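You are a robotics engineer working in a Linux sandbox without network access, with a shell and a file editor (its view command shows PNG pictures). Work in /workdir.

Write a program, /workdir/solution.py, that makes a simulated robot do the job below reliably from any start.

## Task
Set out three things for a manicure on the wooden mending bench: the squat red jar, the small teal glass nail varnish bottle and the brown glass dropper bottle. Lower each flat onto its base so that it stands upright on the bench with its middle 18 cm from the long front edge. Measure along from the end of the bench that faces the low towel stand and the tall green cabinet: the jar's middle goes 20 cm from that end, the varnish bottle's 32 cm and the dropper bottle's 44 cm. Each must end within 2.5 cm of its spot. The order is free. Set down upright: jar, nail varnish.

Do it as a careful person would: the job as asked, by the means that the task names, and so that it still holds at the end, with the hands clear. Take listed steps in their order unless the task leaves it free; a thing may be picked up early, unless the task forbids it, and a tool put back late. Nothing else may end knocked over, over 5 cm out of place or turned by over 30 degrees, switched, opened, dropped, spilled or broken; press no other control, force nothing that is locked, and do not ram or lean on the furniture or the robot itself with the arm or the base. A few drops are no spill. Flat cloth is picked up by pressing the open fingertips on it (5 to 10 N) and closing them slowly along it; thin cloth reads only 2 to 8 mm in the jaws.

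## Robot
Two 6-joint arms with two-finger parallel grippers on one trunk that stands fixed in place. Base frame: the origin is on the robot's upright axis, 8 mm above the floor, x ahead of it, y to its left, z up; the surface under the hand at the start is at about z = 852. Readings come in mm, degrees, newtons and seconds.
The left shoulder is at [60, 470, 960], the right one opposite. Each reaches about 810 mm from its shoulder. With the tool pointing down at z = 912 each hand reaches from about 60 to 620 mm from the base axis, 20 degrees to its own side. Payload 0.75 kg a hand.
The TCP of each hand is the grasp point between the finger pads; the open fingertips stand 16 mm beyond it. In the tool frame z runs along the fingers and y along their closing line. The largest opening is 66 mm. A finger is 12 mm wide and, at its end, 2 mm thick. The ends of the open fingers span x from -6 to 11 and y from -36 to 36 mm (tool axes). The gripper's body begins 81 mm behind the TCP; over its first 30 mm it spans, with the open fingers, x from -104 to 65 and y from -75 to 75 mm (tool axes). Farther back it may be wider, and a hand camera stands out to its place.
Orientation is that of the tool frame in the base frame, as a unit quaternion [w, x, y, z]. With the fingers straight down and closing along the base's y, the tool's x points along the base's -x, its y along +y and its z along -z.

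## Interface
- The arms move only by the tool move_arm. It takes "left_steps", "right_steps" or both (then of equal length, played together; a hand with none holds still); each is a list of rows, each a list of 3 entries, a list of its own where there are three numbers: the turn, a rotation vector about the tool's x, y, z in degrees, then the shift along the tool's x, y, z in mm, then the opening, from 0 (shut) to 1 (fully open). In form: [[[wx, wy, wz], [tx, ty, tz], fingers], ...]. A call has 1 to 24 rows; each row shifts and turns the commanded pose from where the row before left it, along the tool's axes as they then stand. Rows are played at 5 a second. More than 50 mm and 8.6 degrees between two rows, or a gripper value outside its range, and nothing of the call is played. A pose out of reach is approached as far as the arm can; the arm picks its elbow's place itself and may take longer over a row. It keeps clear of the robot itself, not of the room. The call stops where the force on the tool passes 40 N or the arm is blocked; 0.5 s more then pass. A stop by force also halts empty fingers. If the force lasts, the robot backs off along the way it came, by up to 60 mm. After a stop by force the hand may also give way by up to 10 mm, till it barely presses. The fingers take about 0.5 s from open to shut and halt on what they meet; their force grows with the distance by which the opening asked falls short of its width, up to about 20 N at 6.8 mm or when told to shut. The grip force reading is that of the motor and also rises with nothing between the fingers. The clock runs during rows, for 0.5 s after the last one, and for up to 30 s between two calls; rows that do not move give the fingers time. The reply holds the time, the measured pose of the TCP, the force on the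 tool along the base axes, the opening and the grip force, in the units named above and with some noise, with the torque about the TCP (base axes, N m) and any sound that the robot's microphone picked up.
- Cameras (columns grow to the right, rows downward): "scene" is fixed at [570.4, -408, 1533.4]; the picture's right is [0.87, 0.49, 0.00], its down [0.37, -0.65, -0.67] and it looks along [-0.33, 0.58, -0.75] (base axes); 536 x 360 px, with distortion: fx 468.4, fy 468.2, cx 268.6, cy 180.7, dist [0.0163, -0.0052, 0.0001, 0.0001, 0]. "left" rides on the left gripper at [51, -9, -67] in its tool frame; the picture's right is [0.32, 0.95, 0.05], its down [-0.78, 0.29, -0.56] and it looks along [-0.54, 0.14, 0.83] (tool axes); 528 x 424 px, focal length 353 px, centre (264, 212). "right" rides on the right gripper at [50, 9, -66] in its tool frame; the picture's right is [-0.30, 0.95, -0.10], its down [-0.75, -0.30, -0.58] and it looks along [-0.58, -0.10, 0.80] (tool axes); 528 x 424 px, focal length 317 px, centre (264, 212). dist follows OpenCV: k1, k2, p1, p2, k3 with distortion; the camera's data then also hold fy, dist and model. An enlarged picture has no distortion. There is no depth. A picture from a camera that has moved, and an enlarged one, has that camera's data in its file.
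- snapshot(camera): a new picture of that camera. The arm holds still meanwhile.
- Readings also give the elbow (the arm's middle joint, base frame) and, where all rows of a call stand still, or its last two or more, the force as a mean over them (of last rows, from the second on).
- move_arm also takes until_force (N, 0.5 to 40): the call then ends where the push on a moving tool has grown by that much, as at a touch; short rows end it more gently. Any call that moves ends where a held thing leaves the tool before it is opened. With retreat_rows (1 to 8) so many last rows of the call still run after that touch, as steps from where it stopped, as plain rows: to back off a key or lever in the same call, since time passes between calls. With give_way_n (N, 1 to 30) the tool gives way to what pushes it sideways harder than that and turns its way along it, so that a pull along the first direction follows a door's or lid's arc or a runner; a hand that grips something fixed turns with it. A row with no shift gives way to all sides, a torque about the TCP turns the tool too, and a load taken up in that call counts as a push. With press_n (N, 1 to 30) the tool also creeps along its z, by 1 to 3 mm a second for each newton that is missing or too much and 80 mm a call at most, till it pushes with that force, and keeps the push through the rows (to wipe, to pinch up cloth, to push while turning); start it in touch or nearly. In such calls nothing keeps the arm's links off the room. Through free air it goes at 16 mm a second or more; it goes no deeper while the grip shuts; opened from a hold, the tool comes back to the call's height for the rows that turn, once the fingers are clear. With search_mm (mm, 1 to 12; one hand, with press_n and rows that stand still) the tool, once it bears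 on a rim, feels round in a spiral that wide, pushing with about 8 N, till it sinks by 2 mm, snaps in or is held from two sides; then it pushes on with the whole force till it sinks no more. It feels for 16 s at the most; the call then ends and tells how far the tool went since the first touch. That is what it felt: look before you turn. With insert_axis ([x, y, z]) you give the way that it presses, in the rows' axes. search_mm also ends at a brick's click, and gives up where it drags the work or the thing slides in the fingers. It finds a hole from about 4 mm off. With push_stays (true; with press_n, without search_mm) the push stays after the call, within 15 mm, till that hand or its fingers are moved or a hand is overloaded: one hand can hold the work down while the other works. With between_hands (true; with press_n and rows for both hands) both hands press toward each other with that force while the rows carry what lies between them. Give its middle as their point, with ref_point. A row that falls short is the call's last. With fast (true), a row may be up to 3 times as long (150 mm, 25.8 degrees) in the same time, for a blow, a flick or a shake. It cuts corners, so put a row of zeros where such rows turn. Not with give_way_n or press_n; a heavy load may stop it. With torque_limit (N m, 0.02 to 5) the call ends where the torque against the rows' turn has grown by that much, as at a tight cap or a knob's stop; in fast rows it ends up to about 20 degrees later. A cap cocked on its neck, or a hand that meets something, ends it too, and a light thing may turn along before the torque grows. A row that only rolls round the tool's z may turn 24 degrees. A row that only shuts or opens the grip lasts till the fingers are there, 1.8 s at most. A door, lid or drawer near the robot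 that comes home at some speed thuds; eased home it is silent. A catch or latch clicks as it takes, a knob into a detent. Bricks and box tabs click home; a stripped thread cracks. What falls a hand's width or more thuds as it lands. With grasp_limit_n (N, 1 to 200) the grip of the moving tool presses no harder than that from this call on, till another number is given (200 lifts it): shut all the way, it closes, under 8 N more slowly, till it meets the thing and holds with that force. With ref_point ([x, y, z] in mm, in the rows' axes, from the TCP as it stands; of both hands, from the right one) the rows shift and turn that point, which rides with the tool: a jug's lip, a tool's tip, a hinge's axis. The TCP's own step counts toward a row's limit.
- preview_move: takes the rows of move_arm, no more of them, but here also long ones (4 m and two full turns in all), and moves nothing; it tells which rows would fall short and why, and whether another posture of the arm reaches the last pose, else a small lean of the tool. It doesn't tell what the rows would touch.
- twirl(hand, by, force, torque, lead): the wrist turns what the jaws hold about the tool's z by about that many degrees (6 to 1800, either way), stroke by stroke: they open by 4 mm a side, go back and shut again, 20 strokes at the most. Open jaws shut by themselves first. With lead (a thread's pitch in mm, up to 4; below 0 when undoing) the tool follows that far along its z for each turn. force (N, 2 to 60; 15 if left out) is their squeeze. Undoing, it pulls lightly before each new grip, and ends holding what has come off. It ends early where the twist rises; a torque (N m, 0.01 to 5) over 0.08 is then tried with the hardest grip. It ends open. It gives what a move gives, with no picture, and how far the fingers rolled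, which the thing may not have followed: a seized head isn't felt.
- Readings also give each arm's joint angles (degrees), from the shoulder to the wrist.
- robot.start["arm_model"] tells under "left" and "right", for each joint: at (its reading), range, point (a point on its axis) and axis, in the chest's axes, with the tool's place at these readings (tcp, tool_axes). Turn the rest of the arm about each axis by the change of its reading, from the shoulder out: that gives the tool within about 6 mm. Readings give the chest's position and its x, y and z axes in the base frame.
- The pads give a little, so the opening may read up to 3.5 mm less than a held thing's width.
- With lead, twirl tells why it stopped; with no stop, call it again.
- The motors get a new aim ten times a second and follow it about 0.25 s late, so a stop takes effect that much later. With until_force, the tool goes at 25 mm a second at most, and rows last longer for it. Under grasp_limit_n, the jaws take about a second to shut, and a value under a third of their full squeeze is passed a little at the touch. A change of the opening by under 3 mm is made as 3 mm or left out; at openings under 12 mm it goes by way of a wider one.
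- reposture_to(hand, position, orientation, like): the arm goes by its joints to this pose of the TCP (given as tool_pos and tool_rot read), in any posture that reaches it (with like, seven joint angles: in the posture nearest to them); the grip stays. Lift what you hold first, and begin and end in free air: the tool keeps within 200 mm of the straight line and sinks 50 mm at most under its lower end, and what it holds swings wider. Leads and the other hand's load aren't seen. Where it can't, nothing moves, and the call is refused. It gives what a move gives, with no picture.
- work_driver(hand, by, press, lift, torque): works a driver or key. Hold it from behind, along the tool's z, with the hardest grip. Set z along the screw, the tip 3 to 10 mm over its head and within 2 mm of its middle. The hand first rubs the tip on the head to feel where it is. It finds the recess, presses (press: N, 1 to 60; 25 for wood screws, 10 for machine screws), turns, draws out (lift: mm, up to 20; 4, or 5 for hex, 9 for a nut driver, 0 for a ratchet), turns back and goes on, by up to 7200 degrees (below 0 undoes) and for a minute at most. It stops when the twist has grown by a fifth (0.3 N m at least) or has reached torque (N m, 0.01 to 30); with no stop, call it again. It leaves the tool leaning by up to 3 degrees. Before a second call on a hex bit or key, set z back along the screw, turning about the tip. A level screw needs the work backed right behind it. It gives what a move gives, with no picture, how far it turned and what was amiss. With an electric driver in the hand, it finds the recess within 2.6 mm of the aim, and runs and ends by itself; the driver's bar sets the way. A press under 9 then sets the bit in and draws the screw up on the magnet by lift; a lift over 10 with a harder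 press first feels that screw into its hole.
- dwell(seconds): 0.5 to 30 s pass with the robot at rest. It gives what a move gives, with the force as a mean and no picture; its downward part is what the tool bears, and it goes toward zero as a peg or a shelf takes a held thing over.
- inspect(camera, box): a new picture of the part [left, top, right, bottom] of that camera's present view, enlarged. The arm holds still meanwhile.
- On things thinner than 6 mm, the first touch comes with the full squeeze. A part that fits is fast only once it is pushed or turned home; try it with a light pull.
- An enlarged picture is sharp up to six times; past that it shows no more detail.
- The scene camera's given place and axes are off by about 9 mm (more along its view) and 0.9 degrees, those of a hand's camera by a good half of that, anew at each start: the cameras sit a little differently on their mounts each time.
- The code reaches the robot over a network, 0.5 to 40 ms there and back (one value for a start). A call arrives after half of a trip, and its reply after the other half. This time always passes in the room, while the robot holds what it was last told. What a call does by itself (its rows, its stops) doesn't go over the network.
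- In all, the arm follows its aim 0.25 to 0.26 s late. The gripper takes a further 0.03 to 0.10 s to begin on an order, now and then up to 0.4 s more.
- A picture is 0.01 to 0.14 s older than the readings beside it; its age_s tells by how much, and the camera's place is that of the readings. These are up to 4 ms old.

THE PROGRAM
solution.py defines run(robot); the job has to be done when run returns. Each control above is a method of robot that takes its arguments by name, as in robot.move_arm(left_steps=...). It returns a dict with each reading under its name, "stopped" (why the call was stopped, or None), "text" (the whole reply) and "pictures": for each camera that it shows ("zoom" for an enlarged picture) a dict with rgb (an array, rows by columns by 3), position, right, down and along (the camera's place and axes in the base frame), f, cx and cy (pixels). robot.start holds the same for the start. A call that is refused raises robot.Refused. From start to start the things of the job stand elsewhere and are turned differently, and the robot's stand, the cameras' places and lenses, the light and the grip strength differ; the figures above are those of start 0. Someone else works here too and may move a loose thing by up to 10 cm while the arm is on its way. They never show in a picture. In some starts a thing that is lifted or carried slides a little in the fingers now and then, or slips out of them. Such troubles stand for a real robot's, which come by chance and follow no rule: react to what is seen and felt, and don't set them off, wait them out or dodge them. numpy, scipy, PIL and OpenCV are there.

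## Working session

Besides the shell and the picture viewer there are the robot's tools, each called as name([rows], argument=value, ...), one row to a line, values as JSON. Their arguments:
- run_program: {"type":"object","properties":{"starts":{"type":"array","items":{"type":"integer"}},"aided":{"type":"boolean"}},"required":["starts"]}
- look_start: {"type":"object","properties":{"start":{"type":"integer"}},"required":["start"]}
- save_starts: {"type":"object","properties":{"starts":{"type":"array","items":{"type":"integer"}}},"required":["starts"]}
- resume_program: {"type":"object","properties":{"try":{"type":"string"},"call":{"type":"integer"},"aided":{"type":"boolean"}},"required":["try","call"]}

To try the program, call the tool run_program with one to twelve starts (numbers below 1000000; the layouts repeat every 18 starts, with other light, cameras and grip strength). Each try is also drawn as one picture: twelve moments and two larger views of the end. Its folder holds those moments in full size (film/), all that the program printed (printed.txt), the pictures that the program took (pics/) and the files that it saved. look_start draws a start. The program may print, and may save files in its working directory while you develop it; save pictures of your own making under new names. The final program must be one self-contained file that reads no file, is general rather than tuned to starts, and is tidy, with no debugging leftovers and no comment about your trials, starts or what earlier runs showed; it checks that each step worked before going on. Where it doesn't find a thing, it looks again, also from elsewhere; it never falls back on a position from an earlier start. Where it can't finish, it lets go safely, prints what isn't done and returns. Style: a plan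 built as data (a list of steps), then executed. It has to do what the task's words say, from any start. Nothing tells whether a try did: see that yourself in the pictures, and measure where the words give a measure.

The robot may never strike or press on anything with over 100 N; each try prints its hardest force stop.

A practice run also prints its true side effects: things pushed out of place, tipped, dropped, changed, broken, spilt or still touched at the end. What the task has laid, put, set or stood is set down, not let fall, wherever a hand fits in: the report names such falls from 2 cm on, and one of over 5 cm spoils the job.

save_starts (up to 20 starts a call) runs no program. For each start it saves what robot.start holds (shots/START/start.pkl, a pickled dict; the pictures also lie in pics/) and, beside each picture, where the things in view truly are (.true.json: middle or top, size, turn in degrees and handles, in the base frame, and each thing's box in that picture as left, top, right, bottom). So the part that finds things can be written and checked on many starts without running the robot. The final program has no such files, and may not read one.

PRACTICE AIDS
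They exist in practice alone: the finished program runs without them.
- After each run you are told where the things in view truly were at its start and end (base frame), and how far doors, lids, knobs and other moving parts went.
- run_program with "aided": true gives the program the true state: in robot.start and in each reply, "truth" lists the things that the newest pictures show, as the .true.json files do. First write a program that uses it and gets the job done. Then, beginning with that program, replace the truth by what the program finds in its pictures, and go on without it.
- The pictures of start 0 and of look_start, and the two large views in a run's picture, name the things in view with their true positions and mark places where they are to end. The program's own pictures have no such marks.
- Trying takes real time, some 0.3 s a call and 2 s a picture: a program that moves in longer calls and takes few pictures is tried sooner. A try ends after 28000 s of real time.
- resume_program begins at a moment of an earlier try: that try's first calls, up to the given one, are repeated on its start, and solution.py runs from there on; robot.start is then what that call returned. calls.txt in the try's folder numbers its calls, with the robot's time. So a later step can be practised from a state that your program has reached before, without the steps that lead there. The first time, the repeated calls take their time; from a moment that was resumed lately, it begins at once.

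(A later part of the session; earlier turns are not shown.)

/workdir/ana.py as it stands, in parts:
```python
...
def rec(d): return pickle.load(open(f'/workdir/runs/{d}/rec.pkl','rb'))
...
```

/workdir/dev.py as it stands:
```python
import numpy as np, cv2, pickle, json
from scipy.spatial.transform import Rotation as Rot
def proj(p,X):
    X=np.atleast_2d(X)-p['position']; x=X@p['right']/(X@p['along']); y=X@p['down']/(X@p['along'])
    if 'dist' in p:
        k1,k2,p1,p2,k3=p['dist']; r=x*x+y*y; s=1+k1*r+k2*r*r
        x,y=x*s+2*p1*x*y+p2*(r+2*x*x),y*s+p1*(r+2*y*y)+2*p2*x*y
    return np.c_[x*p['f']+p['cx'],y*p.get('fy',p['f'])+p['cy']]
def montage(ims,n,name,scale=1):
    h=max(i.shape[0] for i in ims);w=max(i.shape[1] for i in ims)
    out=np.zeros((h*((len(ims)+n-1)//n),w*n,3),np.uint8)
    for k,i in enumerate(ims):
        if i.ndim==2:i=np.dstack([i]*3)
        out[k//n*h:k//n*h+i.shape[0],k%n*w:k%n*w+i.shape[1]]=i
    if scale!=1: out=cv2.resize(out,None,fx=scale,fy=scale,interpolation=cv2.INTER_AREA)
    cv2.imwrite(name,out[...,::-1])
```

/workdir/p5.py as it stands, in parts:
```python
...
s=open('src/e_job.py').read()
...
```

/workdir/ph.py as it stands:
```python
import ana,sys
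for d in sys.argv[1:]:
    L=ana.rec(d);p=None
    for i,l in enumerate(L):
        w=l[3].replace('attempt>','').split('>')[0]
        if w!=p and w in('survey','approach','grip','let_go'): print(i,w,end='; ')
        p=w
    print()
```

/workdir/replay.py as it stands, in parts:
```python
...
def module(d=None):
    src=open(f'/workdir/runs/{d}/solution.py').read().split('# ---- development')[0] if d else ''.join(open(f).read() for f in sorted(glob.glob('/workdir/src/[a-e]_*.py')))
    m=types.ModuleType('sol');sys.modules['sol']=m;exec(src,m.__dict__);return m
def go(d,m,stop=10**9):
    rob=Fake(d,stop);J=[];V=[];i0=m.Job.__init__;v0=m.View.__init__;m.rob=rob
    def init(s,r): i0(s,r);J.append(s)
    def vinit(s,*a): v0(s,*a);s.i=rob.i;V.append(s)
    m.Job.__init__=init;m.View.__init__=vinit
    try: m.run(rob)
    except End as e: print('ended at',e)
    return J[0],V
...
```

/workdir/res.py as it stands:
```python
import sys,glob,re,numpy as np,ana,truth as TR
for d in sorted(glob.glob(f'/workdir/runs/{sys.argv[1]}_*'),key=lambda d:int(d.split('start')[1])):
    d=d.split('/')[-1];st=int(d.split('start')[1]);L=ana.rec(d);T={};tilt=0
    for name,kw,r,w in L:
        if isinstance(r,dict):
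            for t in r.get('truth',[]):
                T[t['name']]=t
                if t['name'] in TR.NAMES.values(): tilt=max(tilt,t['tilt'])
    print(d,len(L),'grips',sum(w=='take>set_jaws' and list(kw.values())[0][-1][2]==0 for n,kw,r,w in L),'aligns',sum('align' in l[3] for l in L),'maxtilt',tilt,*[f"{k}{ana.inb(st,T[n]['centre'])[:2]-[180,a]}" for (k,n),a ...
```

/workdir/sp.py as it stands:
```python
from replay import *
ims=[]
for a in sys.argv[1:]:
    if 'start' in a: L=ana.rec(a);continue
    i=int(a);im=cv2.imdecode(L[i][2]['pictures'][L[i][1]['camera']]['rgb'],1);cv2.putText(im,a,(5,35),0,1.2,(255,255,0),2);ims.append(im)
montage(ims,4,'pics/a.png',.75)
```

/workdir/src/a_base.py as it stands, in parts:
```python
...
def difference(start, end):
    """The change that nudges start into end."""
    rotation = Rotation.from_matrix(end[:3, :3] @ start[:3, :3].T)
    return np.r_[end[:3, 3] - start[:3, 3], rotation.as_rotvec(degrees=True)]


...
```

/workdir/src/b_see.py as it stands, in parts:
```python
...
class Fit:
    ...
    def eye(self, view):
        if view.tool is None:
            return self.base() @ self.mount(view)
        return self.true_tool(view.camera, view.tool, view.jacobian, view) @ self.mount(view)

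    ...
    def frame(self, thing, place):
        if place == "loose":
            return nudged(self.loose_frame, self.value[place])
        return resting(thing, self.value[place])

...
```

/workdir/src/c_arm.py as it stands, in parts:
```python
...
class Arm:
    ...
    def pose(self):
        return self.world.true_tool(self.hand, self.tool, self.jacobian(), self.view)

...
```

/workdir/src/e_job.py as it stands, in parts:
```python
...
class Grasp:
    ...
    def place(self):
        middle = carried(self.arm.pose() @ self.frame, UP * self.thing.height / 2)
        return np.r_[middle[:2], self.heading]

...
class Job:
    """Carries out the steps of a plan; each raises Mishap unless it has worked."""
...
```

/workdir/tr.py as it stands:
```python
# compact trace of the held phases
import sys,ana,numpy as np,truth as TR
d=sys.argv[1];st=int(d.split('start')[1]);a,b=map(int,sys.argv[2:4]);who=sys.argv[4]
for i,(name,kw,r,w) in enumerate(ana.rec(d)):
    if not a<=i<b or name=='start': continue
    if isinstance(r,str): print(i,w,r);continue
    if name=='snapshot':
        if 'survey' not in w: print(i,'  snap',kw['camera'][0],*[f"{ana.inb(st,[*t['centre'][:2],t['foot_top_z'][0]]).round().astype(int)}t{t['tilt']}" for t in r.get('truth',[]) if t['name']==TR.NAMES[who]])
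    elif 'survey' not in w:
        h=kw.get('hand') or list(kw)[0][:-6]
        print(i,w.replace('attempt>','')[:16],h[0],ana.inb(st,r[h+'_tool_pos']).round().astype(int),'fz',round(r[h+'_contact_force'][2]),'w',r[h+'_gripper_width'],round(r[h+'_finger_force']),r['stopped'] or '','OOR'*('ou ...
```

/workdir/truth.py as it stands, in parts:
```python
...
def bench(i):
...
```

run_program(starts=[24,30,41,35,29,32,33,37,38,39], aided=true)

```text
start 24: the program ran to its end; ended at 322 s after 280 calls; force stops 0; side effects: none; picture: runs/019_start24/film.png
truly, at the start (base frame, mm): face scrub jar middle [479.0, 33.0, 892.0], turned 136.0 degrees; nail varnish middle [384.0, 154.0, 895.0], turned -89.0 degrees; dropper bottle middle [406.0, -166.0, 907.0], turned 167.0 degrees; battery middle [576.0, -261.0, 868.0], turned -80.0 degrees; battery middle [583.0, -187.0, 868.0], turned -85.0 degrees; lint roller middle [658.0, 228.0, 887.0], turned -175.0 degrees; battery middle [616.0, -265.0, 868.0], turned -90.0 degrees; battery middle [623.0, -190.0, 868.0], turned -95.0 degrees; bangle middle [606.0, -88.0, 867.0], turned -143.0 degrees; folded glasses middle [674.0, 91.0, 882.0], turned -62.0 degrees
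truly, at the end (base frame, mm): face scrub jar middle [421.0, -239.0, 892.0], turned 136.0 degrees; nail varnish middle [431.0, -119.0, 895.0], turned -90.0 degrees; dropper bottle middle [440.0, 0.0, 907.0], turned 166.0 degrees; thread spool middle [600.0, 484.0, 886.0], turned 175.0 degrees; sewing tape measure middle [617.0, 358.0, 869.0], turned -125.0 degrees; battery middle [576.0, -261.0, 868.0], turned -80.0 degrees; battery middle [616.0, -265.0, 868.0], turned -90.0 degrees; empty bobbin middle [660.0, 484.0, 867.0], turned 175.0 degrees; lint roller middle [658.0, 228.0, 887.0], turned -175.0 degrees; battery test button middle [691.0, -356.0, 885.0], slid to -0.0 (shut 0.0, open 3.0); battery middle [583.0, -187.0, 868.0], turned -85.0 degrees
truly, parts that move: battery test button slides from 0 (shut) to 3 (open) mm: -0 at the start, -0 to -0 on the way, -0 at the end; ultrasonic cleaner button slides from 0 (shut) to 3 (open) mm: -0 at the start, -0 to -0 on the way, -0 at the end; label print button slides from 0 (shut) to 3 (open) mm: -0 at the start, -0 to -0 on the way, -0 at the end
calls 281 cpu 59

start 30: the program ran to its end; ended at 219 s after 190 calls; force stops 0; side effects: none; picture: runs/019_start30/film.png
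truly, at the start (base frame, mm): face scrub jar middle [441.0, -25.0, 897.0], turned -161.0 degrees; nail varnish middle [424.0, 112.0, 901.0], turned -33.0 degrees; dropper bottle middle [279.0, -135.0, 914.0], turned 1.0 degrees; battery middle [548.0, -156.0, 874.0], turned -80.0 degrees; battery middle [555.0, -81.0, 874.0], turned -85.0 degrees; battery middle [588.0, -159.0, 874.0], turned -90.0 degrees; battery middle [595.0, -85.0, 874.0], turned -95.0 degrees; bangle middle [556.0, 49.0, 874.0], turned 175.0 degrees; folded glasses middle [597.0, 176.0, 888.0], turned -90.0 degrees; battery test button middle [663.0, -251.0, 891.0], slid to -0.0 (shut 0.0, open 3.0); battery tester middle [693.0, -254.0, 883.0], turned -95.0 degrees; lint roller middle [631.0, 334.0, 893.0], turned -175.0 degrees
truly, at the end (base frame, mm): face scrub jar middle [397.0, -127.0, 897.0], turned -161.0 degrees; nail varnish middle [403.0, -19.0, 901.0], turned -33.0 degrees; dropper bottle middle [412.0, 107.0, 914.0], turned 1.0 degrees; lint roller middle [631.0, 334.0, 893.0], turned -175.0 degrees; sewing tape measure middle [590.0, 464.0, 875.0], turned -125.0 degrees; battery middle [548.0, -156.0, 874.0], turned -80.0 degrees; battery test button middle [663.0, -251.0, 891.0], slid to -0.0 (shut 0.0, open 3.0); folded glasses middle [597.0, 176.0, 888.0], turned -90.0 degrees; battery middle [588.0, -159.0, 874.0], turned -90.0 degrees
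truly, parts that move: battery test button slides from 0 (shut) to 3 (open) mm: -0 at the start, -0 to -0 on the way, -0 at the end; battery tester front contact spring slides from 0 (shut) to 4 (open) mm: -0 at the start, -0 to -0 on the way, -0 at the end; top right bench drawer slides from 0 (shut) to 408 (open) mm: 0 at the start, 0 to 0 on the way, 0 at the end; battery charger front contact spring slides from 0 (shut) to 4 (open) mm: -0 at the start, -0 to -0 on the way, -0 at the end; ultrasonic cleaner button slides from 0 (shut) to 3 (open) mm: -0 at the start, -0 to -0 on the way, -0 at the end; battery charger middle contact spring slides from 0 (shut) to 4 (open) mm: -0 at the start, -0 to -0 on the way, -0 at the end; second right bench drawer slides from 0 (shut) to 408 (open) mm: 0 at the start, 0 to 0 on the way, 0 at the end
calls 191 cpu 39

start 41: the program ran to its end; ended at 280 s after 246 calls; force stops 0; side effects: none; picture: runs/019_start41/film.png
truly, at the start (base frame, mm): face scrub jar middle [479.0, 40.0, 885.0], turned -58.0 degrees; mending bench top [579.0, 698.0, 853.0], turned -83.0 degrees; nail varnish middle [538.0, 242.0, 891.0], turned -138.0 degrees; dropper bottle middle [466.0, -237.0, 899.0], turned 180.0 degrees; coat button middle [608.0, 701.0, 855.0], turned -173.0 degrees; size tab middle [615.0, 641.0, 854.0], turned -93.0 degrees; coat button middle [658.0, 707.0, 855.0], turned -173.0 degrees; cocktail napkin middle [618.0, 861.0, 854.0], its own corners [[522.0, 947.0, 854.0], [531.0, 770.0, 854.0], [708.0, 777.0, 854.0], [700.0, 954.0, 854.0]], 100% lying open; empty bobbin middle [658.0, 536.0, 859.0], turned -173.0 degrees; battery middle [718.0, -172.0, 860.0], turned -73.0 degrees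; battery middle [727.0, -247.0, 860.0], turned -68.0 degrees; stitch count dial middle [758.0, 698.0, 891.0], turned to 0.0 degrees (shut 0.0, open 90.0)
truly, at the end (base frame, mm): face scrub jar middle [567.0, -260.0, 885.0], turned -58.0 degrees; nail varnish middle [554.0, -141.0, 891.0], turned -138.0 degrees; dropper bottle middle [540.0, -16.0, 899.0], turned -177.0 degrees; sewing tape measure middle [644.0, 369.0, 861.0], turned -113.0 degrees
truly, parts that move: stitch count dial turns from 0 (shut) to 90 (open) degrees: 0 at the start, 0 to 0 on the way, 0 at the end; ultrasonic cleaner button slides from 0 (shut) to 3 (open) mm: -0 at the start, -0 to -0 on the way, -0 at the end; battery test button slides from 0 (shut) to 3 (open) mm: -0 at the start, -0 to -0 on the way, -0 at the end; label print button slides from 0 (shut) to 3 (open) mm: -0 at the start, -0 to -0 on the way, -0 at the end; label text dial turns from 0 (shut) to 180 (open) degrees: 0 at the start, 0 to 0 on the way, 0 at the end; label printer switch turns from -10 (shut) to 10 (open) degrees: -10 at the start, -10 to -10 on the way, -10 at the end
calls 247 cpu 39

start 35: the program ran to its end; ended at 384 s after 300 calls; force stops 0; side effects: none; picture: runs/019_start35/film.png
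truly, at the start (base frame, mm): face scrub jar middle [415.0, 16.0, 888.0], turned -78.0 degrees; nail varnish middle [545.0, 114.0, 895.0], turned 156.0 degrees; dropper bottle middle [291.0, -108.0, 903.0], turned 85.0 degrees; bangle middle [580.0, 29.0, 863.0], turned 176.0 degrees; battery middle [580.0, -102.0, 864.0], turned -84.0 degrees; battery middle [575.0, -177.0, 864.0], turned -79.0 degrees; folded glasses middle [619.0, 156.0, 878.0], turned -89.0 degrees; battery middle [620.0, -105.0, 864.0], turned -94.0 degrees; battery middle [615.0, -180.0, 864.0], turned -89.0 degrees; lint roller middle [651.0, 314.0, 883.0], turned -174.0 degrees
truly, at the end (base frame, mm): face scrub jar middle [418.0, -159.0, 888.0], turned -83.0 degrees; nail varnish middle [427.0, -42.0, 895.0], turned 158.0 degrees; dropper bottle middle [432.0, 85.0, 903.0], turned 83.0 degrees; thread spool middle [589.0, 569.0, 882.0], turned 176.0 degrees; sewing tape measure middle [607.0, 443.0, 865.0], turned -124.0 degrees; lint roller middle [651.0, 314.0, 883.0], turned -174.0 degrees; thread spool middle [592.0, 609.0, 882.0], turned 176.0 degrees; empty bobbin middle [649.0, 570.0, 863.0], turned 176.0 degrees; battery middle [575.0, -177.0, 864.0], turned -79.0 degrees
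truly, parts that move: battery test button slides from 0 (shut) to 3 (open) mm: -0 at the start, -0 to -0 on the way, -0 at the end; top right bench drawer slides from 0 (shut) to 408 (open) mm: 0 at the start, 0 to 0 on the way, 0 at the end; ultrasonic cleaner button slides from 0 (shut) to 3 (open) mm: -0 at the start, -0 to -0 on the way, -0 at the end; battery tester front contact spring slides from 0 (shut) to 4 (open) mm: -0 at the start, -0 to -0 on the way, -0 at the end; label print button slides from 0 (shut) to 3 (open) mm: -0 at the start, -0 to -0 on the way, -0 at the end; battery charger front contact spring slides from 0 (shut) to 4 (open) mm: -0 at the start, -0 to -0 on the way, -0 at the end; battery charger middle contact spring slides from 0 (shut) to 4 (open) mm: -0 at the start, -0 to -0 on the way, -0 at the end; second right bench drawer slides from 0 (shut) to 408 (open) mm: 0 at the start, 0 to 0 on the way, 0 at the end
approach: the jar is not where it was
carry: the nail varnish has slid too far in the jaws
calls 301 cpu 92

start 29: the program ran to its end; ended at 289 s after 240 calls; force stops 0; side effects: none; picture: runs/019_start29/film.png
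truly, at the start (base frame, mm): face scrub jar middle [350.0, -93.0, 881.0], turned -42.0 degrees; mending bench top [544.0, 801.0, 851.0], turned -90.0 degrees; nail varnish middle [533.0, 161.0, 884.0], turned -167.0 degrees; dropper bottle middle [458.0, -77.0, 897.0], turned -160.0 degrees; battery middle [545.0, -57.0, 857.0], turned -70.0 degrees; battery middle [577.0, -154.0, 857.0], turned -75.0 degrees; battery middle [617.0, -154.0, 857.0], turned -85.0 degrees; bangle middle [569.0, 51.0, 857.0], turned 180.0 degrees; battery middle [618.0, -79.0, 857.0], turned -90.0 degrees; folded glasses middle [600.0, 181.0, 872.0], turned -85.0 degrees; top right bench drawer middle [475.0, -98.0, 698.0], slid to 0.0 (shut 0.0, open 408.0); lint roller middle [621.0, 341.0, 877.0], turned -170.0 degrees; battery test button middle [698.0, -240.0, 874.0], slid to -0.0 (shut 0.0, open 3.0)
truly, at the end (base frame, mm): face scrub jar middle [419.0, -149.0, 881.0], turned -33.0 degrees; mending bench top [544.0, 801.0, 851.0], turned -90.0 degrees; nail varnish middle [419.0, -24.0, 884.0], turned -167.0 degrees; dropper bottle middle [419.0, 93.0, 897.0], turned -159.0 degrees; sewing tape measure middle [569.0, 467.0, 858.0], turned -120.0 degrees; lint roller middle [621.0, 341.0, 877.0], turned -170.0 degrees; thread spool middle [543.0, 591.0, 876.0], turned 180.0 degrees; thread spool middle [543.0, 631.0, 876.0], turned 180.0 degrees; empty bobbin middle [603.0, 596.0, 857.0], turned 180.0 degrees; empty bobbin middle [603.0, 631.0, 857.0], turned 180.0 degrees; folded glasses middle [600.0, 181.0, 872.0], turned -85.0 degrees
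truly, parts that move: top right bench drawer slides from 0 (shut) to 408 (open) mm: 0 at the start, 0 to 0 on the way, 0 at the end; battery test button slides from 0 (shut) to 3 (open) mm: -0 at the start, -0 to -0 on the way, -0 at the end; ultrasonic cleaner button slides from 0 (shut) to 3 (open) mm: -0 at the start, -0 to -0 on the way, -0 at the end; battery tester front contact spring slides from 0 (shut) to 4 (open) mm: -0 at the start, -0 to -0 on the way, -0 at the end; battery charger front contact spring slides from 0 (shut) to 4 (open) mm: -0 at the start, -0 to -0 on the way, -0 at the end; battery charger middle contact spring slides from 0 (shut) to 4 (open) mm: -0 at the start, -0 to -0 on the way, -0 at the end; second right bench drawer slides from 0 (shut) to 408 (open) mm: 0 at the start, 0 to 0 on the way, 0 at the end; label print button slides from 0 (shut) to 3 (open) mm: -0 at the start, -0 to -0 on the way, -0 at the end
approach: the jar is not where it was
calls 241 cpu 57

start 32: the program ran to its end; ended at 271 s after 234 calls; force stops 0; side effects: none; picture: runs/019_start32/film.png
truly, at the start (base frame, mm): face scrub jar middle [324.0, -13.0, 891.0], turned -134.0 degrees; nail varnish middle [312.0, 194.0, 898.0], turned -173.0 degrees; dropper bottle middle [425.0, -74.0, 906.0], turned 95.0 degrees; folded glasses middle [593.0, 175.0, 881.0], turned -87.0 degrees; bangle middle [559.0, 46.0, 866.0], turned 178.0 degrees; lint roller middle [618.0, 334.0, 886.0], turned -172.0 degrees; battery middle [562.0, -159.0, 867.0], turned -77.0 degrees; battery middle [565.0, -84.0, 867.0], turned -82.0 degrees; battery middle [602.0, -160.0, 867.0], turned -87.0 degrees; battery middle [605.0, -85.0, 867.0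], turned -92.0 degrees
truly, at the end (base frame, mm): face scrub jar middle [402.0, -149.0, 891.0], turned -133.0 degrees; nail varnish middle [410.0, -31.0, 898.0], turned -172.0 degrees; dropper bottle middle [411.0, 92.0, 906.0], turned 95.0 degrees; sewing tape measure middle [570.0, 462.0, 868.0], turned -122.0 degrees; lint roller middle [618.0, 334.0, 886.0], turned -172.0 degrees; thread spool middle [546.0, 587.0, 885.0], turned 178.0 degrees; empty bobbin middle [607.0, 590.0, 866.0], turned 178.0 degrees; folded glasses middle [593.0, 175.0, 881.0], turned -87.0 degrees; battery middle [562.0, -159.0, 867.0], turned -77.0 degrees
truly, parts that move: battery test button slides from 0 (shut) to 3 (open) mm: -0 at the start, -0 to -0 on the way, -0 at the end; battery tester front contact spring slides from 0 (shut) to 4 (open) mm: -0 at the start, -0 to -0 on the way, -0 at the end; top right bench drawer slides from 0 (shut) to 408 (open) mm: 0 at the start, 0 to 0 on the way, 0 at the end; ultrasonic cleaner button slides from 0 (shut) to 3 (open) mm: -0 at the start, -0 to -0 on the way, -0 at the end; battery charger front contact spring slides from 0 (shut) to 4 (open) mm: -0 at the start, -0 to -0 on the way, -0 at the end; battery charger middle contact spring slides from 0 (shut) to 4 (open) mm: -0 at the start, -0 to -0 on the way, -0 at the end; battery charger back contact spring slides from 0 (shut) to 4 (open) mm: -0 at the start, -0 to -0 on the way, -0 at the end; second right bench drawer slides from 0 (shut) to 408 (open) mm: 0 at the start, 0 to 0 on the way, 0 at the end
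approach: the jar is not where it was
calls 235 cpu 53

start 33: the program ran to its end; ended at 484 s after 392 calls; force stops 0; side effects: none; picture: runs/019_start33/film.png
truly, at the start (base frame, mm): face scrub jar middle [421.0, -16.0, 885.0], turned -157.0 degrees; mending bench top [490.0, 695.0, 853.0], turned -85.0 degrees; nail varnish middle [427.0, 198.0, 890.0], turned -104.0 degrees; dropper bottle middle [318.0, -227.0, 899.0], turned 6.0 degrees; bangle middle [587.0, -76.0, 859.0], turned 142.0 degrees; battery middle [612.0, -177.0, 859.0], turned -75.0 degrees; folded glasses middle [607.0, 83.0, 873.0], turned -80.0 degrees; battery middle [619.0, -252.0, 859.0], turned -70.0 degrees; lint roller middle [612.0, 245.0, 878.0], turned -165.0 degrees; battery middle [652.0, -174.0, 859.0], turned -85.0 degrees; battery middle [658.0, -248.0, 859.0], turned -80.0 degrees
truly, at the end (base frame, mm): face scrub jar middle [460.0, -259.0, 885.0], turned -146.0 degrees; mending bench top [490.0, 695.0, 853.0], turned -85.0 degrees; nail varnish middle [452.0, -138.0, 890.0], turned -104.0 degrees; dropper bottle middle [436.0, -21.0, 899.0], turned 5.0 degrees; thread spool middle [510.0, 486.0, 878.0], turned -175.0 degrees; thread spool middle [506.0, 526.0, 878.0], turned -175.0 degrees; sewing tape measure middle [549.0, 365.0, 860.0], turned -115.0 degrees; empty bobbin middle [569.0, 497.0, 858.0], turned -175.0 degrees; empty bobbin middle [566.0, 531.0, 858.0], turned -175.0 degrees; lint roller middle [612.0, 245.0, 878.0], turned -165.0 degrees; size tab middle [526.0, 638.0, 853.0], turned -95.0 degrees; bobbin winder middle [737.0, 638.0, 1130.0], slid to 0.0 (shut 0.0, open 14.0); sewing machine run switch middle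 [703.0, 623.0, 978.0], turned to -10.0 degrees (shut -10.0, open 10.0); battery middle [619.0, -252.0, 859.0], turned -70.0 degrees; sewing machine handwheel middle [774.0, 563.0, 1063.0], turned to 0.0 degrees (shut 0.0, open 360.0); coat button middle [520.0, 698.0, 854.0], turned -175.0 degrees
truly, parts that move: bobbin winder slides from 0 (shut) to 14 (open) mm: 0 at the start, 0 to 0 on the way, 0 at the end; sewing machine run switch turns from -10 (shut) to 10 (open) degrees: -10 at the start, -10 to -10 on the way, -10 at the end; sewing machine handwheel turns from 0 (shut) to 360 (open) degrees: 0 at the start, 0 to 0 on the way, 0 at the end; ultrasonic cleaner button slides from 0 (shut) to 3 (open) mm: -0 at the start, -0 to -0 on the way, -0 at the end; battery test button slides from 0 (shut) to 3 (open) mm: -0 at the start, -0 to -0 on the way, -0 at the end; battery tester front contact spring slides from 0 (shut) to 4 (open) mm: -0 at the start, -0 to -0 on the way, -0 at the end; sewing machine power switch turns from -10 (shut) to 10 (open) degrees: -10 at the start, -10 to -10 on the way, -10 at the end; label print button slides from 0 (shut) to 3 (open) mm: -0 at the start, -0 to -0 on the way, -0 at the end
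approach: the jar is not where it was
lift: the nail varnish is not where it was
carry: the jar has slid too far in the jaws
calls 393 cpu 114

start 37: the program ran to its end; ended at 314 s after 260 calls; force stops 0; side effects: none; picture: runs/019_start37/film.png
truly, at the start (base frame, mm): face scrub jar middle [351.0, -90.0, 899.0], turned -176.0 degrees; nail varnish middle [357.0, 248.0, 903.0], turned -60.0 degrees; dropper bottle middle [268.0, -113.0, 914.0], turned 160.0 degrees; battery middle [563.0, -202.0, 874.0], turned -77.0 degrees; battery middle [565.0, -127.0, 874.0], turned -82.0 degrees; battery middle [603.0, -203.0, 874.0], turned -87.0 degrees; battery middle [605.0, -128.0, 874.0], turned -92.0 degrees; folded glasses middle [593.0, 132.0, 889.0], turned -87.0 degrees; bangle middle [559.0, 3.0, 874.0], turned 178.0 degrees; lint roller middle [618.0, 292.0, 894.0], turned -172.0 degrees; battery test button middle [682.0, -291.0, 891.0], slid to -0.0 (shut 0.0, open 3.0)
truly, at the end (base frame, mm): face scrub jar middle [404.0, -193.0, 899.0], turned -177.0 degrees; nail varnish middle [402.0, -73.0, 903.0], turned -60.0 degrees; dropper bottle middle [408.0, 48.0, 914.0], turned 162.0 degrees; sewing tape measure middle [569.0, 419.0, 875.0], turned -122.0 degrees; lint roller middle [618.0, 292.0, 894.0], turned -172.0 degrees; battery middle [563.0, -202.0, 874.0], turned -77.0 degrees; battery middle [603.0, -203.0, 874.0], turned -87.0 degrees; battery test button middle [682.0, -291.0, 891.0], slid to -0.0 (shut 0.0, open 3.0)
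truly, parts that move: battery test button slides from 0 (shut) to 3 (open) mm: -0 at the start, -0 to -0 on the way, -0 at the end; battery tester front contact spring slides from 0 (shut) to 4 (open) mm: -0 at the start, -0 to -0 on the way, -0 at the end; top right bench drawer slides from 0 (shut) to 408 (open) mm: 0 at the start, 0 to 0 on the way, 0 at the end; ultrasonic cleaner button slides from 0 (shut) to 3 (open) mm: -0 at the start, -0 to -0 on the way, -0 at the end; battery charger front contact spring slides from 0 (shut) to 4 (open) mm: -0 at the start, -0 to -0 on the way, -0 at the end; second right bench drawer slides from 0 (shut) to 408 (open) mm: 0 at the start, 0 to 0 on the way, 0 at the end
carry: the dropper bottle has slid too far in the jaws
calls 261 cpu 69

start 38: the program ran to its end; ended at 228 s after 200 calls; force stops 0; side effects: none; picture: runs/019_start38/film.png
truly, at the start (base frame, mm): face scrub jar middle [410.0, 60.0, 895.0], turned -165.0 degrees; nail varnish middle [336.0, 298.0, 899.0], turned 125.0 degrees; dropper bottle middle [302.0, -25.0, 909.0], turned -106.0 degrees; battery middle [536.0, -114.0, 870.0], turned -80.0 degrees; bangle middle [525.0, 16.0, 869.0], turned -180.0 degrees; folded glasses middle [554.0, 146.0, 884.0], turned -85.0 degrees; battery middle [537.0, -189.0, 870.0], turned -75.0 degrees; battery middle [576.0, -114.0, 870.0], turned -90.0 degrees; battery middle [577.0, -189.0, 870.0], turned -85.0 degrees; lint roller middle [572.0, 306.0, 889.0], turned -170.0 degrees
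truly, at the end (base frame, mm): face scrub jar middle [379.0, -183.0, 895.0], turned -166.0 degrees; nail varnish middle [377.0, -64.0, 899.0], turned 124.0 degrees; dropper bottle middle [377.0, 60.0, 909.0], turned -107.0 degrees; thread spool middle [490.0, 556.0, 888.0], turned -180.0 degrees; sewing tape measure middle [519.0, 431.0, 871.0], turned -120.0 degrees; lint roller middle [572.0, 306.0, 889.0], turned -170.0 degrees; empty bobbin middle [550.0, 561.0, 869.0], turned -180.0 degrees; empty bobbin middle [550.0, 596.0, 869.0], turned -180.0 degrees; battery middle [537.0, -189.0, 870.0], turned -75.0 degrees; battery test button middle [659.0, -273.0, 887.0], slid to -0.0 (shut 0.0, open 3.0); battery middle [577.0, -189.0, 870.0], turned -85.0 degrees; folded glasses middle [554.0, 146.0, 884.0], turned -85.0 degrees
truly, parts that move: battery test button slides from 0 (shut) to 3 (open) mm: -0 at the start, -0 to -0 on the way, -0 at the end; ultrasonic cleaner button slides from 0 (shut) to 3 (open) mm: -0 at the start, -0 to -0 on the way, -0 at the end; battery tester front contact spring slides from 0 (shut) to 4 (open) mm: -0 at the start, -0 to -0 on the way, -0 at the end; sewing machine run switch turns from -10 (shut) to 10 (open) degrees: -10 at the start, -10 to -10 on the way, -10 at the end; sewing machine handwheel turns from 0 (shut) to 360 (open) degrees: 0 at the start, 0 to 0 on the way, 0 at the end; label print button slides from 0 (shut) to 3 (open) mm: -0 at the start, -0 to -0 on the way, -0 at the end
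calls 201 cpu 40

start 39: the program ran to its end; ended at 338 s after 294 calls; force stops 0; side effects: none; picture: runs/019_start39/film.png
truly, at the start (base frame, mm): face scrub jar middle [394.0, 137.0, 885.0], turned 13.0 degrees; nail varnish middle [387.0, 221.0, 888.0], turned -2.0 degrees; dropper bottle middle [399.0, 54.0, 899.0], turned -7.0 degrees; folded glasses middle [581.0, 218.0, 874.0], turned -83.0 degrees; battery middle [569.0, -43.0, 860.0], turned -78.0 degrees; battery middle [571.0, -118.0, 860.0], turned -73.0 degrees; lint roller middle [596.0, 378.0, 879.0], turned -168.0 degrees; battery middle [609.0, -42.0, 860.0], turned -88.0 degrees; bangle middle [617.0, 61.0, 859.0], turned 140.0 degrees; battery middle [611.0, -117.0, 860.0], turned -83.0 degrees
truly, at the end (base frame, mm): face scrub jar middle [413.0, -116.0, 885.0], turned 15.0 degrees; nail varnish middle [408.0, 2.0, 888.0], turned -2.0 degrees; dropper bottle middle [405.0, 123.0, 899.0], turned -7.0 degrees; lint roller middle [596.0, 378.0, 879.0], turned -168.0 degrees; sewing tape measure middle [540.0, 502.0, 861.0], turned -118.0 degrees; folded glasses middle [581.0, 218.0, 874.0], turned -83.0 degrees
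truly, parts that move: ultrasonic cleaner button slides from 0 (shut) to 3 (open) mm: -0 at the start, -0 to -0 on the way, -0 at the end; battery test button slides from 0 (shut) to 3 (open) mm: -0 at the start, -0 to -0 on the way, -0 at the end; top right bench drawer slides from 0 (shut) to 408 (open) mm: 0 at the start, 0 to 0 on the way, 0 at the end; second right bench drawer slides from 0 (shut) to 408 (open) mm: 0 at the start, 0 to 0 on the way, 0 at the end; battery tester front contact spring slides from 0 (shut) to 4 (open) mm: -0 at the start, -0 to -0 on the way, -0 at the end; battery charger front contact spring slides from 0 (shut) to 4 (open) mm: -0 at the start, -0 to -0 on the way, -0 at the end
let_go: the jar is not where it was
calls 295 cpu 65
```

```bash
cd /workdir && python res.py 019; python ph.py 019_start30 019_start39 019_start33 019_start37 019_start35
```

```text
019_start24 281 grips 0 aligns 1 maxtilt 1 jar[3.3 4.2] varnish[3.  4.6] dropper[1.8 3.9]
019_start29 241 grips 0 aligns 3 maxtilt 2 jar[ 1.7 -1.3] varnish[0.8 3.7] dropper[-0.1  0.7]
019_start30 191 grips 0 aligns 3 maxtilt 1 jar[ 6.8 10.6] varnish[ 3.4 -1.3] dropper[1.6 5. ]
019_start32 235 grips 0 aligns 0 maxtilt 1 jar[-0.5 -0.1] varnish[ 3.7 -1.9] dropper[0.7 1. ]
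019_start33 393 grips 0 aligns 1 maxtilt 19 jar[1.2 3.2] varnish[4.5 4.4] dropper[-0.5  2.4]
019_start35 301 grips 0 aligns 3 maxtilt 11 jar[2.2 1.6] varnish[ 2.8 -1.1] dropper[-1.3  6. ]
019_start37 261 grips 0 aligns 5 maxtilt 4 jar[ 0.9 -0.9] varnish[-4.7 -1.1] dropper[-2.4  0.1]
019_start38 201 grips 0 aligns 2 maxtilt 2 jar[2.2 2.7] varnish[1.3 1.7] dropper[2.5 5.7]
019_start39 295 grips 0 aligns 3 maxtilt 24 jar[2.  1.8] varnish[ 0.6 -0.1] dropper[1.3 0.9]
019_start41 247 grips 0 aligns 2 maxtilt 2 jar[ 0.7 -0.7] varnish[ 1.1 -1. ] dropper[1.2 4.8]
1 survey; 20 approach; 37 grip; 56 let_go; 67 approach; 84 grip; 104 let_go; 115 approach; 134 grip; 161 let_go; 172 survey; 
1 survey; 20 approach; 36 grip; 55 let_go; 65 approach; 82 grip; 97 let_go; 108 approach; 126 grip; 149 let_go; 162 survey; 181 approach; 197 grip; 213 let_go; 224 approach; 240 grip; 265 let_go; 276 survey; 
1 survey; 20 approach; 31 let_go; 39 survey; 58 approach; 75 grip; 85 let_go; 96 survey; 115 approach; 133 grip; 152 let_go; 162 survey; 181 approach; 197 grip; 216 let_go; 226 approach; 242 grip; 268 let_go; 279 approach; 294 grip; 318 let_go; 329 approach; 345 grip; 364 let_go; 374 survey; 
1 survey; 20 approach; 37 grip; 57 let_go; 67 approach; 82 grip; 109 let_go; 121 approach; 139 grip; 153 let_go; 165 survey; 184 approach; 205 grip; 230 let_go; 242 survey; 
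1 survey; 20 approach; 33 let_go; 42 survey; 61 approach; 78 grip; 104 let_go; 115 approach; 132 grip; 144 let_go; 155 survey; 174 approach; 191 grip; 215 let_go; 227 approach; 246 grip; 271 let_go; 282 survey; 
```

```bash
cd /workdir && python tr.py 019_start30 36 63 jar | cut -c1-70; python tr.py 019_start39 125 160 jar | grep snap| cut -c1-70;  python tr.py 019_start39 35 64 jar | cut -c1-70
```

```text
36   snap r [222 316   0]t0
37 grip>set_jaws r [224 317  46] fz 0 w 47.4 33  
38   snap r [223 317   0]t0
39 lift>move>glide r [225 318  61] fz -10 w 47.4 33  
40   snap s [223 318  14]t0
41   snap l [223 318  14]t0
42   snap r [223 318  14]t0
43 carry>move>glide r [216 292  62] fz -2 w 47.4 33  
44 carry>move>glide r [208 267  63] fz -3 w 47.4 33  
45   snap r [206 266  16]t0
46 carry>move>glide r [199 240  63] fz -2 w 47.4 32  
47 carry>move>glide r [188 212  60] fz -1 w 47.4 33  
48   snap r [187 212  14]t0
49 lower>move>glide r [189 211  57] fz 6 w 47.4 33  
50 lower>move>glide r [188 210  50] fz 8 w 47.4 32  
51 lower r [188 211  47] fz 6 w 47.4 33  
52 lower r [188 210  46] fz 8 w 47.4 33  
53 lower r [189 211  46] fz 12 w 47.4 34  
54 lower r [189 212  46] fz 11 w 47.4 33  
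55 lower r [188 211  46] fz 2 w 47.4 34  
56 let_go>set_jaws r [187 209  42] fz 3 w 66.0 0  
57 let_go>move>glid r [183 199  68] fz -3 w 66.0 0  
58 let_go>move>glid r [177 191  92] fz -11 w 66.0 0  
59 let_go>move>glid r [172 181 116] fz -10 w 66.0 0  
60 let_go>move>glid r [165 173 139] fz -10 w 66.0 0  
61 let_go>move>glid r [161 163 164] fz -10 w 66.0 0  
62   snap r [187 211   0]t0
127   snap r [ 58 384   0]t0
129   snap s [ 59 385  12]t0
130   snap l [ 59 385  12]t0
131   snap r [ 58 384  12]t0
134   snap r [100 324  -2]t8
138   snap r [141 266   6]t13
142   snap r [181 205  -2]t23
154   snap r [196 223   0]t0
157   snap r [196 223   0]t0
35   snap l [171 455   0]t0
36 grip>set_jaws l [171 454  48] fz 10 w 51.1 32  
37   snap l [171 455   0]t0
38 lift>move>glide l [170 454  63] fz -10 w 51.1 32  
39   snap s [170 455  14]t0
40   snap r [170 455  14]t0
41   snap l [170 455  14]t0
42 carry>move>glide l [142 435  62] fz -2 w 51.1 32  
43 carry>move>glide l [115 419  63] fz -1 w 51.1 32  
44   snap l [115 420  14]t1
45 carry>move>glide l [ 88 401  64] fz 0 w 51.1 33  
46 carry>move>glide l [ 60 383  63] fz -2 w 51.1 32  
47   snap l [ 59 383  14]t1
48 lower>move>glide l [ 60 383  59] fz 5 w 51.1 32  
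49 lower>move>glide l [ 60 383  52] fz 6 w 51.1 32  
50 lower l [ 60 384  49] fz 8 w 51.1 32  
51 lower l [ 60 384  49] fz 12 w 51.1 32  
52 lower l [ 60 383  49] fz 18 w 51.1 31  
53 lower l [ 60 383  48] fz 19 w 51.1 32  
54 lower l [ 60 383  48] fz 9 w 51.1 32  
55 let_go>set_jaws l [ 59 385  44] fz 4 w 66.0 0  
56 let_go>move>glid l [ 59 385  76] fz -10 w 66.0 0  
57 let_go>move>glid l [ 60 384 106] fz -9 w 66.0 0  
58 let_go>move>glid l [ 60 386 134] fz -10 w 66.0 0  
59 let_go>move>glid l [ 60 386 163] fz -7 w 66.0 0  
60   snap l [ 59 384   0]t0
61 rest>move>glide l [ 84 477 204] fz 5 w 66.0 0  
62 rest>move>glide l [108 570 246] fz 7 w 66.0 0  
63 rest>swing l [161 746 313] fz -11 w 66.0 0  
```

```bash
cd /workdir && python tr.py 019_start39 126 158 jar | cut -c1-70; cat replay.py; cat ana.py | head -40
```

```text
126 grip>set_jaws r [ 62 382  49] fz 1 w 51.0 32  
127   snap r [ 58 384   0]t0
128 lift>move>glide r [ 62 383  61] fz -11 w 51.0 33  
129   snap s [ 59 385  12]t0
130   snap l [ 59 385  12]t0
131   snap r [ 58 384  12]t0
132 carry>move>glide r [ 83 352  61] fz -5 w 52.0 33  
133 carry>move>glide r [103 322  63] fz -2 w 52.9 1  
134   snap r [100 324  -2]t8
135 carry>look_at_lo r [104 323  72] fz -3 w 52.0 33  
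136 carry>move>glide r [124 293  74] fz -5 w 52.0 33  
137 carry>move>glide r [143 264  75] fz -7 w 52.0 33  
138   snap r [141 266   6]t13
139 carry>look_at_lo r [141 260  70] fz -3 w 52.0 33  
140 carry>move>glide r [162 229  71] fz -3 w 52.0 33  
141 carry>move>glide r [181 198  71] fz -6 w 52.0 33  
142   snap r [181 205  -2]t23
143 lower>move>glide r [181 197  67] fz 4 w 52.0 32  
144 lower>move>glide r [183 197  67] fz 13 w 52.0 33  
145 lower r [183 198  67] fz 14 w 52.0 33  
146 lower r [184 198  67] fz 17 w 52.0 32  
147 lower r [184 199  67] fz 17 w 52.0 33  
148 lower r [185 199  67] fz 10 w 52.0 33  
149 let_go>set_jaws r [182 196  60] fz 3 w 66.0 0  
150 let_go>move>glid r [175 184  86] fz -3 w 66.0 0  
151 let_go>move>glid r [168 172 113] fz -2 w 66.0 0  
152 let_go>move>glid r [162 161 140] fz -9 w 66.0 0  
153 let_go>move>glid r [154 151 168] fz -9 w 66.0 0  
154   snap r [196 223   0]t0
155 let_go>set_jaws r [154 151 168] fz -10 w 66.0 0  
156 let_go>move>glid r [154 151 168] fz -9 w 66.0 0  
157   snap r [196 223   0]t0
"""replay a recorded try through its own solution.py (or the present sources); the calls must come in the same order"""
import sys,types,cv2,numpy as np,ana,glob,truth as TR
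from dev import montage
class End(BaseException): pass
class Fake:
    class Refused(Exception): pass
    def __init__(s,d,stop=10**9): s.L=ana.rec(d);s.i=0;s.start=s.un(s.L[0][2]);s.stop=stop
    def un(s,r):
        r=dict(r)
        if r.get('pictures'): r['pictures']={c:{**p,'rgb':cv2.imdecode(p['rgb'],1)} for c,p in r['pictures'].items()}
        return r
    def __getattr__(s,name):
        def call(**kw):
            s.i+=1
            if s.i>=min(len(s.L),s.stop) or s.L[s.i][0]!=name: raise End(s.i)
            return s.un(s.L[s.i][2])
        return call
def module(d=None):
    src=open(f'/workdir/runs/{d}/solution.py').read().split('# ---- development')[0] if d else ''.join(open(f).read() for f in sorted(glob.glob('/workdir/src/[a-e]_*.py')))
    m=types.ModuleType('sol');sys.modules['sol']=m;exec(src,m.__dict__);return m
def go(d,m,stop=10**9):
    rob=Fake(d,stop);J=[];V=[];i0=m.Job.__init__;v0=m.View.__init__;m.rob=rob
    def init(s,r): i0(s,r);J.append(s)
    def vinit(s,*a): v0(s,*a);s.i=rob.i;V.append(s)
    m.Job.__init__=init;m.View.__init__=vinit
    try: m.run(rob)
    except End as e: print('ended at',e)
    return J[0],V
def draw(v,outs):
    im=np.clip(v.rgb*(0.6+.4*v.seen[...,None]),0,255).astype(np.uint8).copy()
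    for o in outs:
        if o.view is v:
            for u in o.pixels: cv2.circle(im,(int(round(u[0])),int(round(u[1]))),1,{'j':(0,255,0),'n':(255,0,255),'d':(0,255,255),'b':(0,0,255)}[getattr(o.body,'name','b')[0]],-1)
    cv2.putText(im,str(v.i),(5,25),0,.8,(255,255,0),2);return im
import sys,pickle,glob,numpy as np,truth as TR
np.set_printoptions(precision=1,suppress=True,linewidth=190)
def rec(d): return pickle.load(open(f'/workdir/runs/{d}/rec.pkl','rb'))
def inb(st,p):
    c,yaw,z=TR.bench(st);u,n=TR.axes(yaw);d=np.array(p[:2])-c;return np.array([d@n,d@u,p[2]-z])
def trace(d,a=0,b=9999):
    st=int(d.split('start')[1]);L=rec(d)
    for i,(name,kw,r,where) in enumerate(L):
        if not a<=i<b: continue
        if isinstance(r,str): print(i,name,where,'REFUSED',r);continue
        if name=='snapshot':
            print(i,'snap',kw['camera'],' '.join(f"{t['name'][:4]}{inb(st,[*t['centre'][:2],t['foot_top_z'][0]]).round()}t{t.get('tilt')}" for t in r.get('truth',[]) if t['name'] in TR.NAMES.values()))
        elif name!='start':
            h=kw.get('hand') or ('left' if 'left_steps' in kw else 'right')
            extra=[l for l in r['text'].split('\n') if l and not l.startswith(('left_','right_','chest','time')) and 'joints allow' not in l]
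            print(i,where,h[0],inb(st,r[h+'_tool_pos']),'q',np.array(r[h+'_joint angles'])[[0,1,3,4,5,6]],'fz',r[h+'_contact_force'][2],'w',r[h+'_gripper_width'],r['stopped'] or '',*[e[:90] for e in extra])
if __name__=='__main__': trace(sys.argv[1],*map(int,sys.argv[2:]))
```

```bash
cd /workdir && cat > rs.py <<'E'
from replay import *
d=sys.argv[1];stop=int(sys.argv[2]);st=int(d.split('start')[1]);a=int(sys.argv[3]) if len(sys.argv)>3 else 0
m=module(d)
c0=m.Job.check
def check(s,view):
    try: return c0(s,view)
    finally:
        T={t['name']:t for t in m.rob.L[m.rob.i][2].get('truth',[])}
        nm={m.JAR:'jar',m.VARNISH:'varnish',m.DROPPER:'dropper'}
        if m.rob.i>=a:
            out=[]
            for t in s.world.places:
                if TR.NAMES[nm[t]] in T: out.append(f"{nm[t][0]}{s.world.place(t)[:2]-ana.inb(st,T[TR.NAMES[nm[t]]]['centre'])[:2]}")
            g=s.grasp
            if g and view.camera==g.arm.hand:
                t=T[TR.NAMES[nm[g.thing]]]
                f=g.arm.pose()@g.frame
                out.append(f"held err{g.place()[:2]-ana.inb(st,t['centre'])[:2]} z{f[2,3]:.0f}/{ana.inb(st,[0,0,t['foot_top_z'][0]])[2]:.0f} tilt {np.degrees(np.arccos(min(1,f[2,2]))):.0f}/{t['tilt']} slid{m.difference(np.eye(4),g.frame@np.linalg.inv(g.taken))[[0,2,4]]}")
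            print(m.rob.i,view.camera[0],*out)
m.Job.check=check
J,V=go(d,m,stop)
print({t.name:J.world.place(t) for t in J.world.places}, J.world.value['bench'],TR.bench(st))
E
python rs.py 019_start30 300 | awk 'NR<14||NR>40'; python rs.py 019_start39 158 126
```

```text
27 r j[-0.7 -1.2] v[-1.2 -1.1] d[-0.3 -1.8]
30 r j[-0.6 -1.1] v[-1.1 -0.9] d[-0.3 -1.7]
32 r j[-0.6 -1. ] v[-1.1 -0.9] d[-0.3 -1.7]
34 r j[-0.6 -1. ] v[-1.1 -0.8] d[-0.2 -1.7]
36 r j[-0.5 -0.9] v[-1.1 -0.7] d[-0.2 -1.6]
38 r v[-1.1 -0.7] d[-0.2 -1.6] held err[-1.4 -1.9] z-0/-0 tilt 0/0 slid[-0. -0. -0.]
40 s v[-1.2 -0.7] d[-0.3 -1.7]
41 l v[-1.2 -1. ] d[-0.3 -1.7]
42 r v[-1.2 -1. ] d[-0.3 -1.7] held err[-0.5 -1.8] z15/14 tilt 0/0 slid[-0. -0. -0.]
45 r v[-1.2 -1. ] d[-0.3 -1.7] held err[-0.6 -1.8] z17/16 tilt 0/0 slid[-0. -0. -0.]
48 r v[-1.2 -1. ] d[-0.3 -1.7] held err[-1.8 -1.7] z14/14 tilt 0/0 slid[-0. -0. -0.]
62 r v[-1.2 -1. ] d[-0.3 -1.7] j[-1.2 -1.1]
73 l v[-1.1 -0.9] d[-0.2 -1.7] j[-1.2 -1.5]
127 r v[-1.  -1.2] d[-1.  -1.1] held err[-0.6 -1.9] z-0/-0 tilt 0/0 slid[ 0.  0. -0.]
129 s v[-1.  -1.2] d[-0.8 -0.9]
130 l v[-1.  -1.2] d[-0.8 -0.9]
131 r v[-1.  -1.2] d[-0.8 -0.9] held err[-0.5 -1.8] z12/12 tilt 0/0 slid[ 0.  0. -0.]
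134 r v[-1.  -1.1] d[-0.8 -0.9] held err[-0.6 -3.2] z3/-2 tilt 5/8 slid[ 5.  9. -6.]
138 r v[-1.  -1.2] d[-0.8 -1. ] held err[-1.6 -4.8] z20/6 tilt 10/13 slid[-0.5  7.   4. ]
142 r v[-1.  -1.2] d[-0.8 -1. ] held err[-3.2 -4.9] z14/-2 tilt 0/23 slid[-0.5  7.   4. ]
154 r v[-1.  -1.3] d[-0.8 -1.1] j[-3.4 -1.9]
let_go: the jar is not where it was
157 r v[-1.  -1.3] d[-0.8 -1.1] j[-3.3 -1.7]
ended at 158
{'nail varnish': array([165.2, 538.1]), 'dropper bottle': array([180.4, 439.8]), 'jar': array([192.3, 221.7])} [ 237.8 -322.8  852.4    1.9] (array([ 237.2, -323.2]), np.float64(1.74), 853.5)
```

```bash
cd /workdir && python sp.py 019_start39 131 134 138 142 && python - <<'E'
import ana,truth as TR,numpy as np
from scipy.spatial.transform import Rotation as R
L=ana.rec('019_start39')
for i in (131,134,138,142):
    r=L[i][2];t=[t for t in r['truth'] if t['name']==TR.NAMES['jar']][0];print({k:v for k,v in t.items() if k not in('name','box','boxes')})
    j=max(k for k in range(i) if L[k][0]=='move_arm');q=L[j][2];w,x,y,z=q['right_tool_rot'];M=R.from_quat([x,y,z,w]).as_matrix()
    print('  centre in tool',(np.array(t['centre'])-q['right_tool_pos'])@M,'lean',np.degrees(np.arccos(-M[2,2])))
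for i in (132,133,135): print(i,[l for l in L[i][2]['text'].split('\n') if not l.startswith(('left_','right_','chest'))])
E
```

```text
{'centre': [284.0, 62.0, 898.0], 'size': [55.0, 55.0, 64.0], 'yaw': 13.0, 'tilt': 0, 'foot_top_z': [865.0, 930.0]}
  centre in tool [ 7.7  3.  15.2] lean 23.108767527170958
{'centre': [327.0, 4.0, 888.0], 'size': [55.0, 55.0, 64.0], 'yaw': 15.0, 'tilt': 8, 'foot_top_z': [851.0, 925.0]}
  centre in tool [10.9  3.2 26.6] lean 23.15294659220358
{'centre': [370.0, -53.0, 900.0], 'size': [55.0, 55.0, 64.0], 'yaw': 14.0, 'tilt': 13, 'foot_top_z': [860.0, 940.0]}
  centre in tool [ 7.6  2.1 27.4] lean 17.5852287585258
{'centre': [412.0, -113.0, 896.0], 'size': [55.0, 55.0, 64.0], 'yaw': 13.0, 'tilt': 23, 'foot_top_z': [851.0, 941.0]}
  centre in tool [ 7.9  2.3 27.7] lean 27.916674183879387
132 ['time: 157.0', "right joints allow a turn about the tool's z of: [170.0, -170.0]"]
133 ['time: 158.5', "right joints allow a turn about the tool's z of: [170.0, -170.0]"]
135 ['time: 162.3', "right joints allow a turn about the tool's z of: [170.0, -170.0]"]
```

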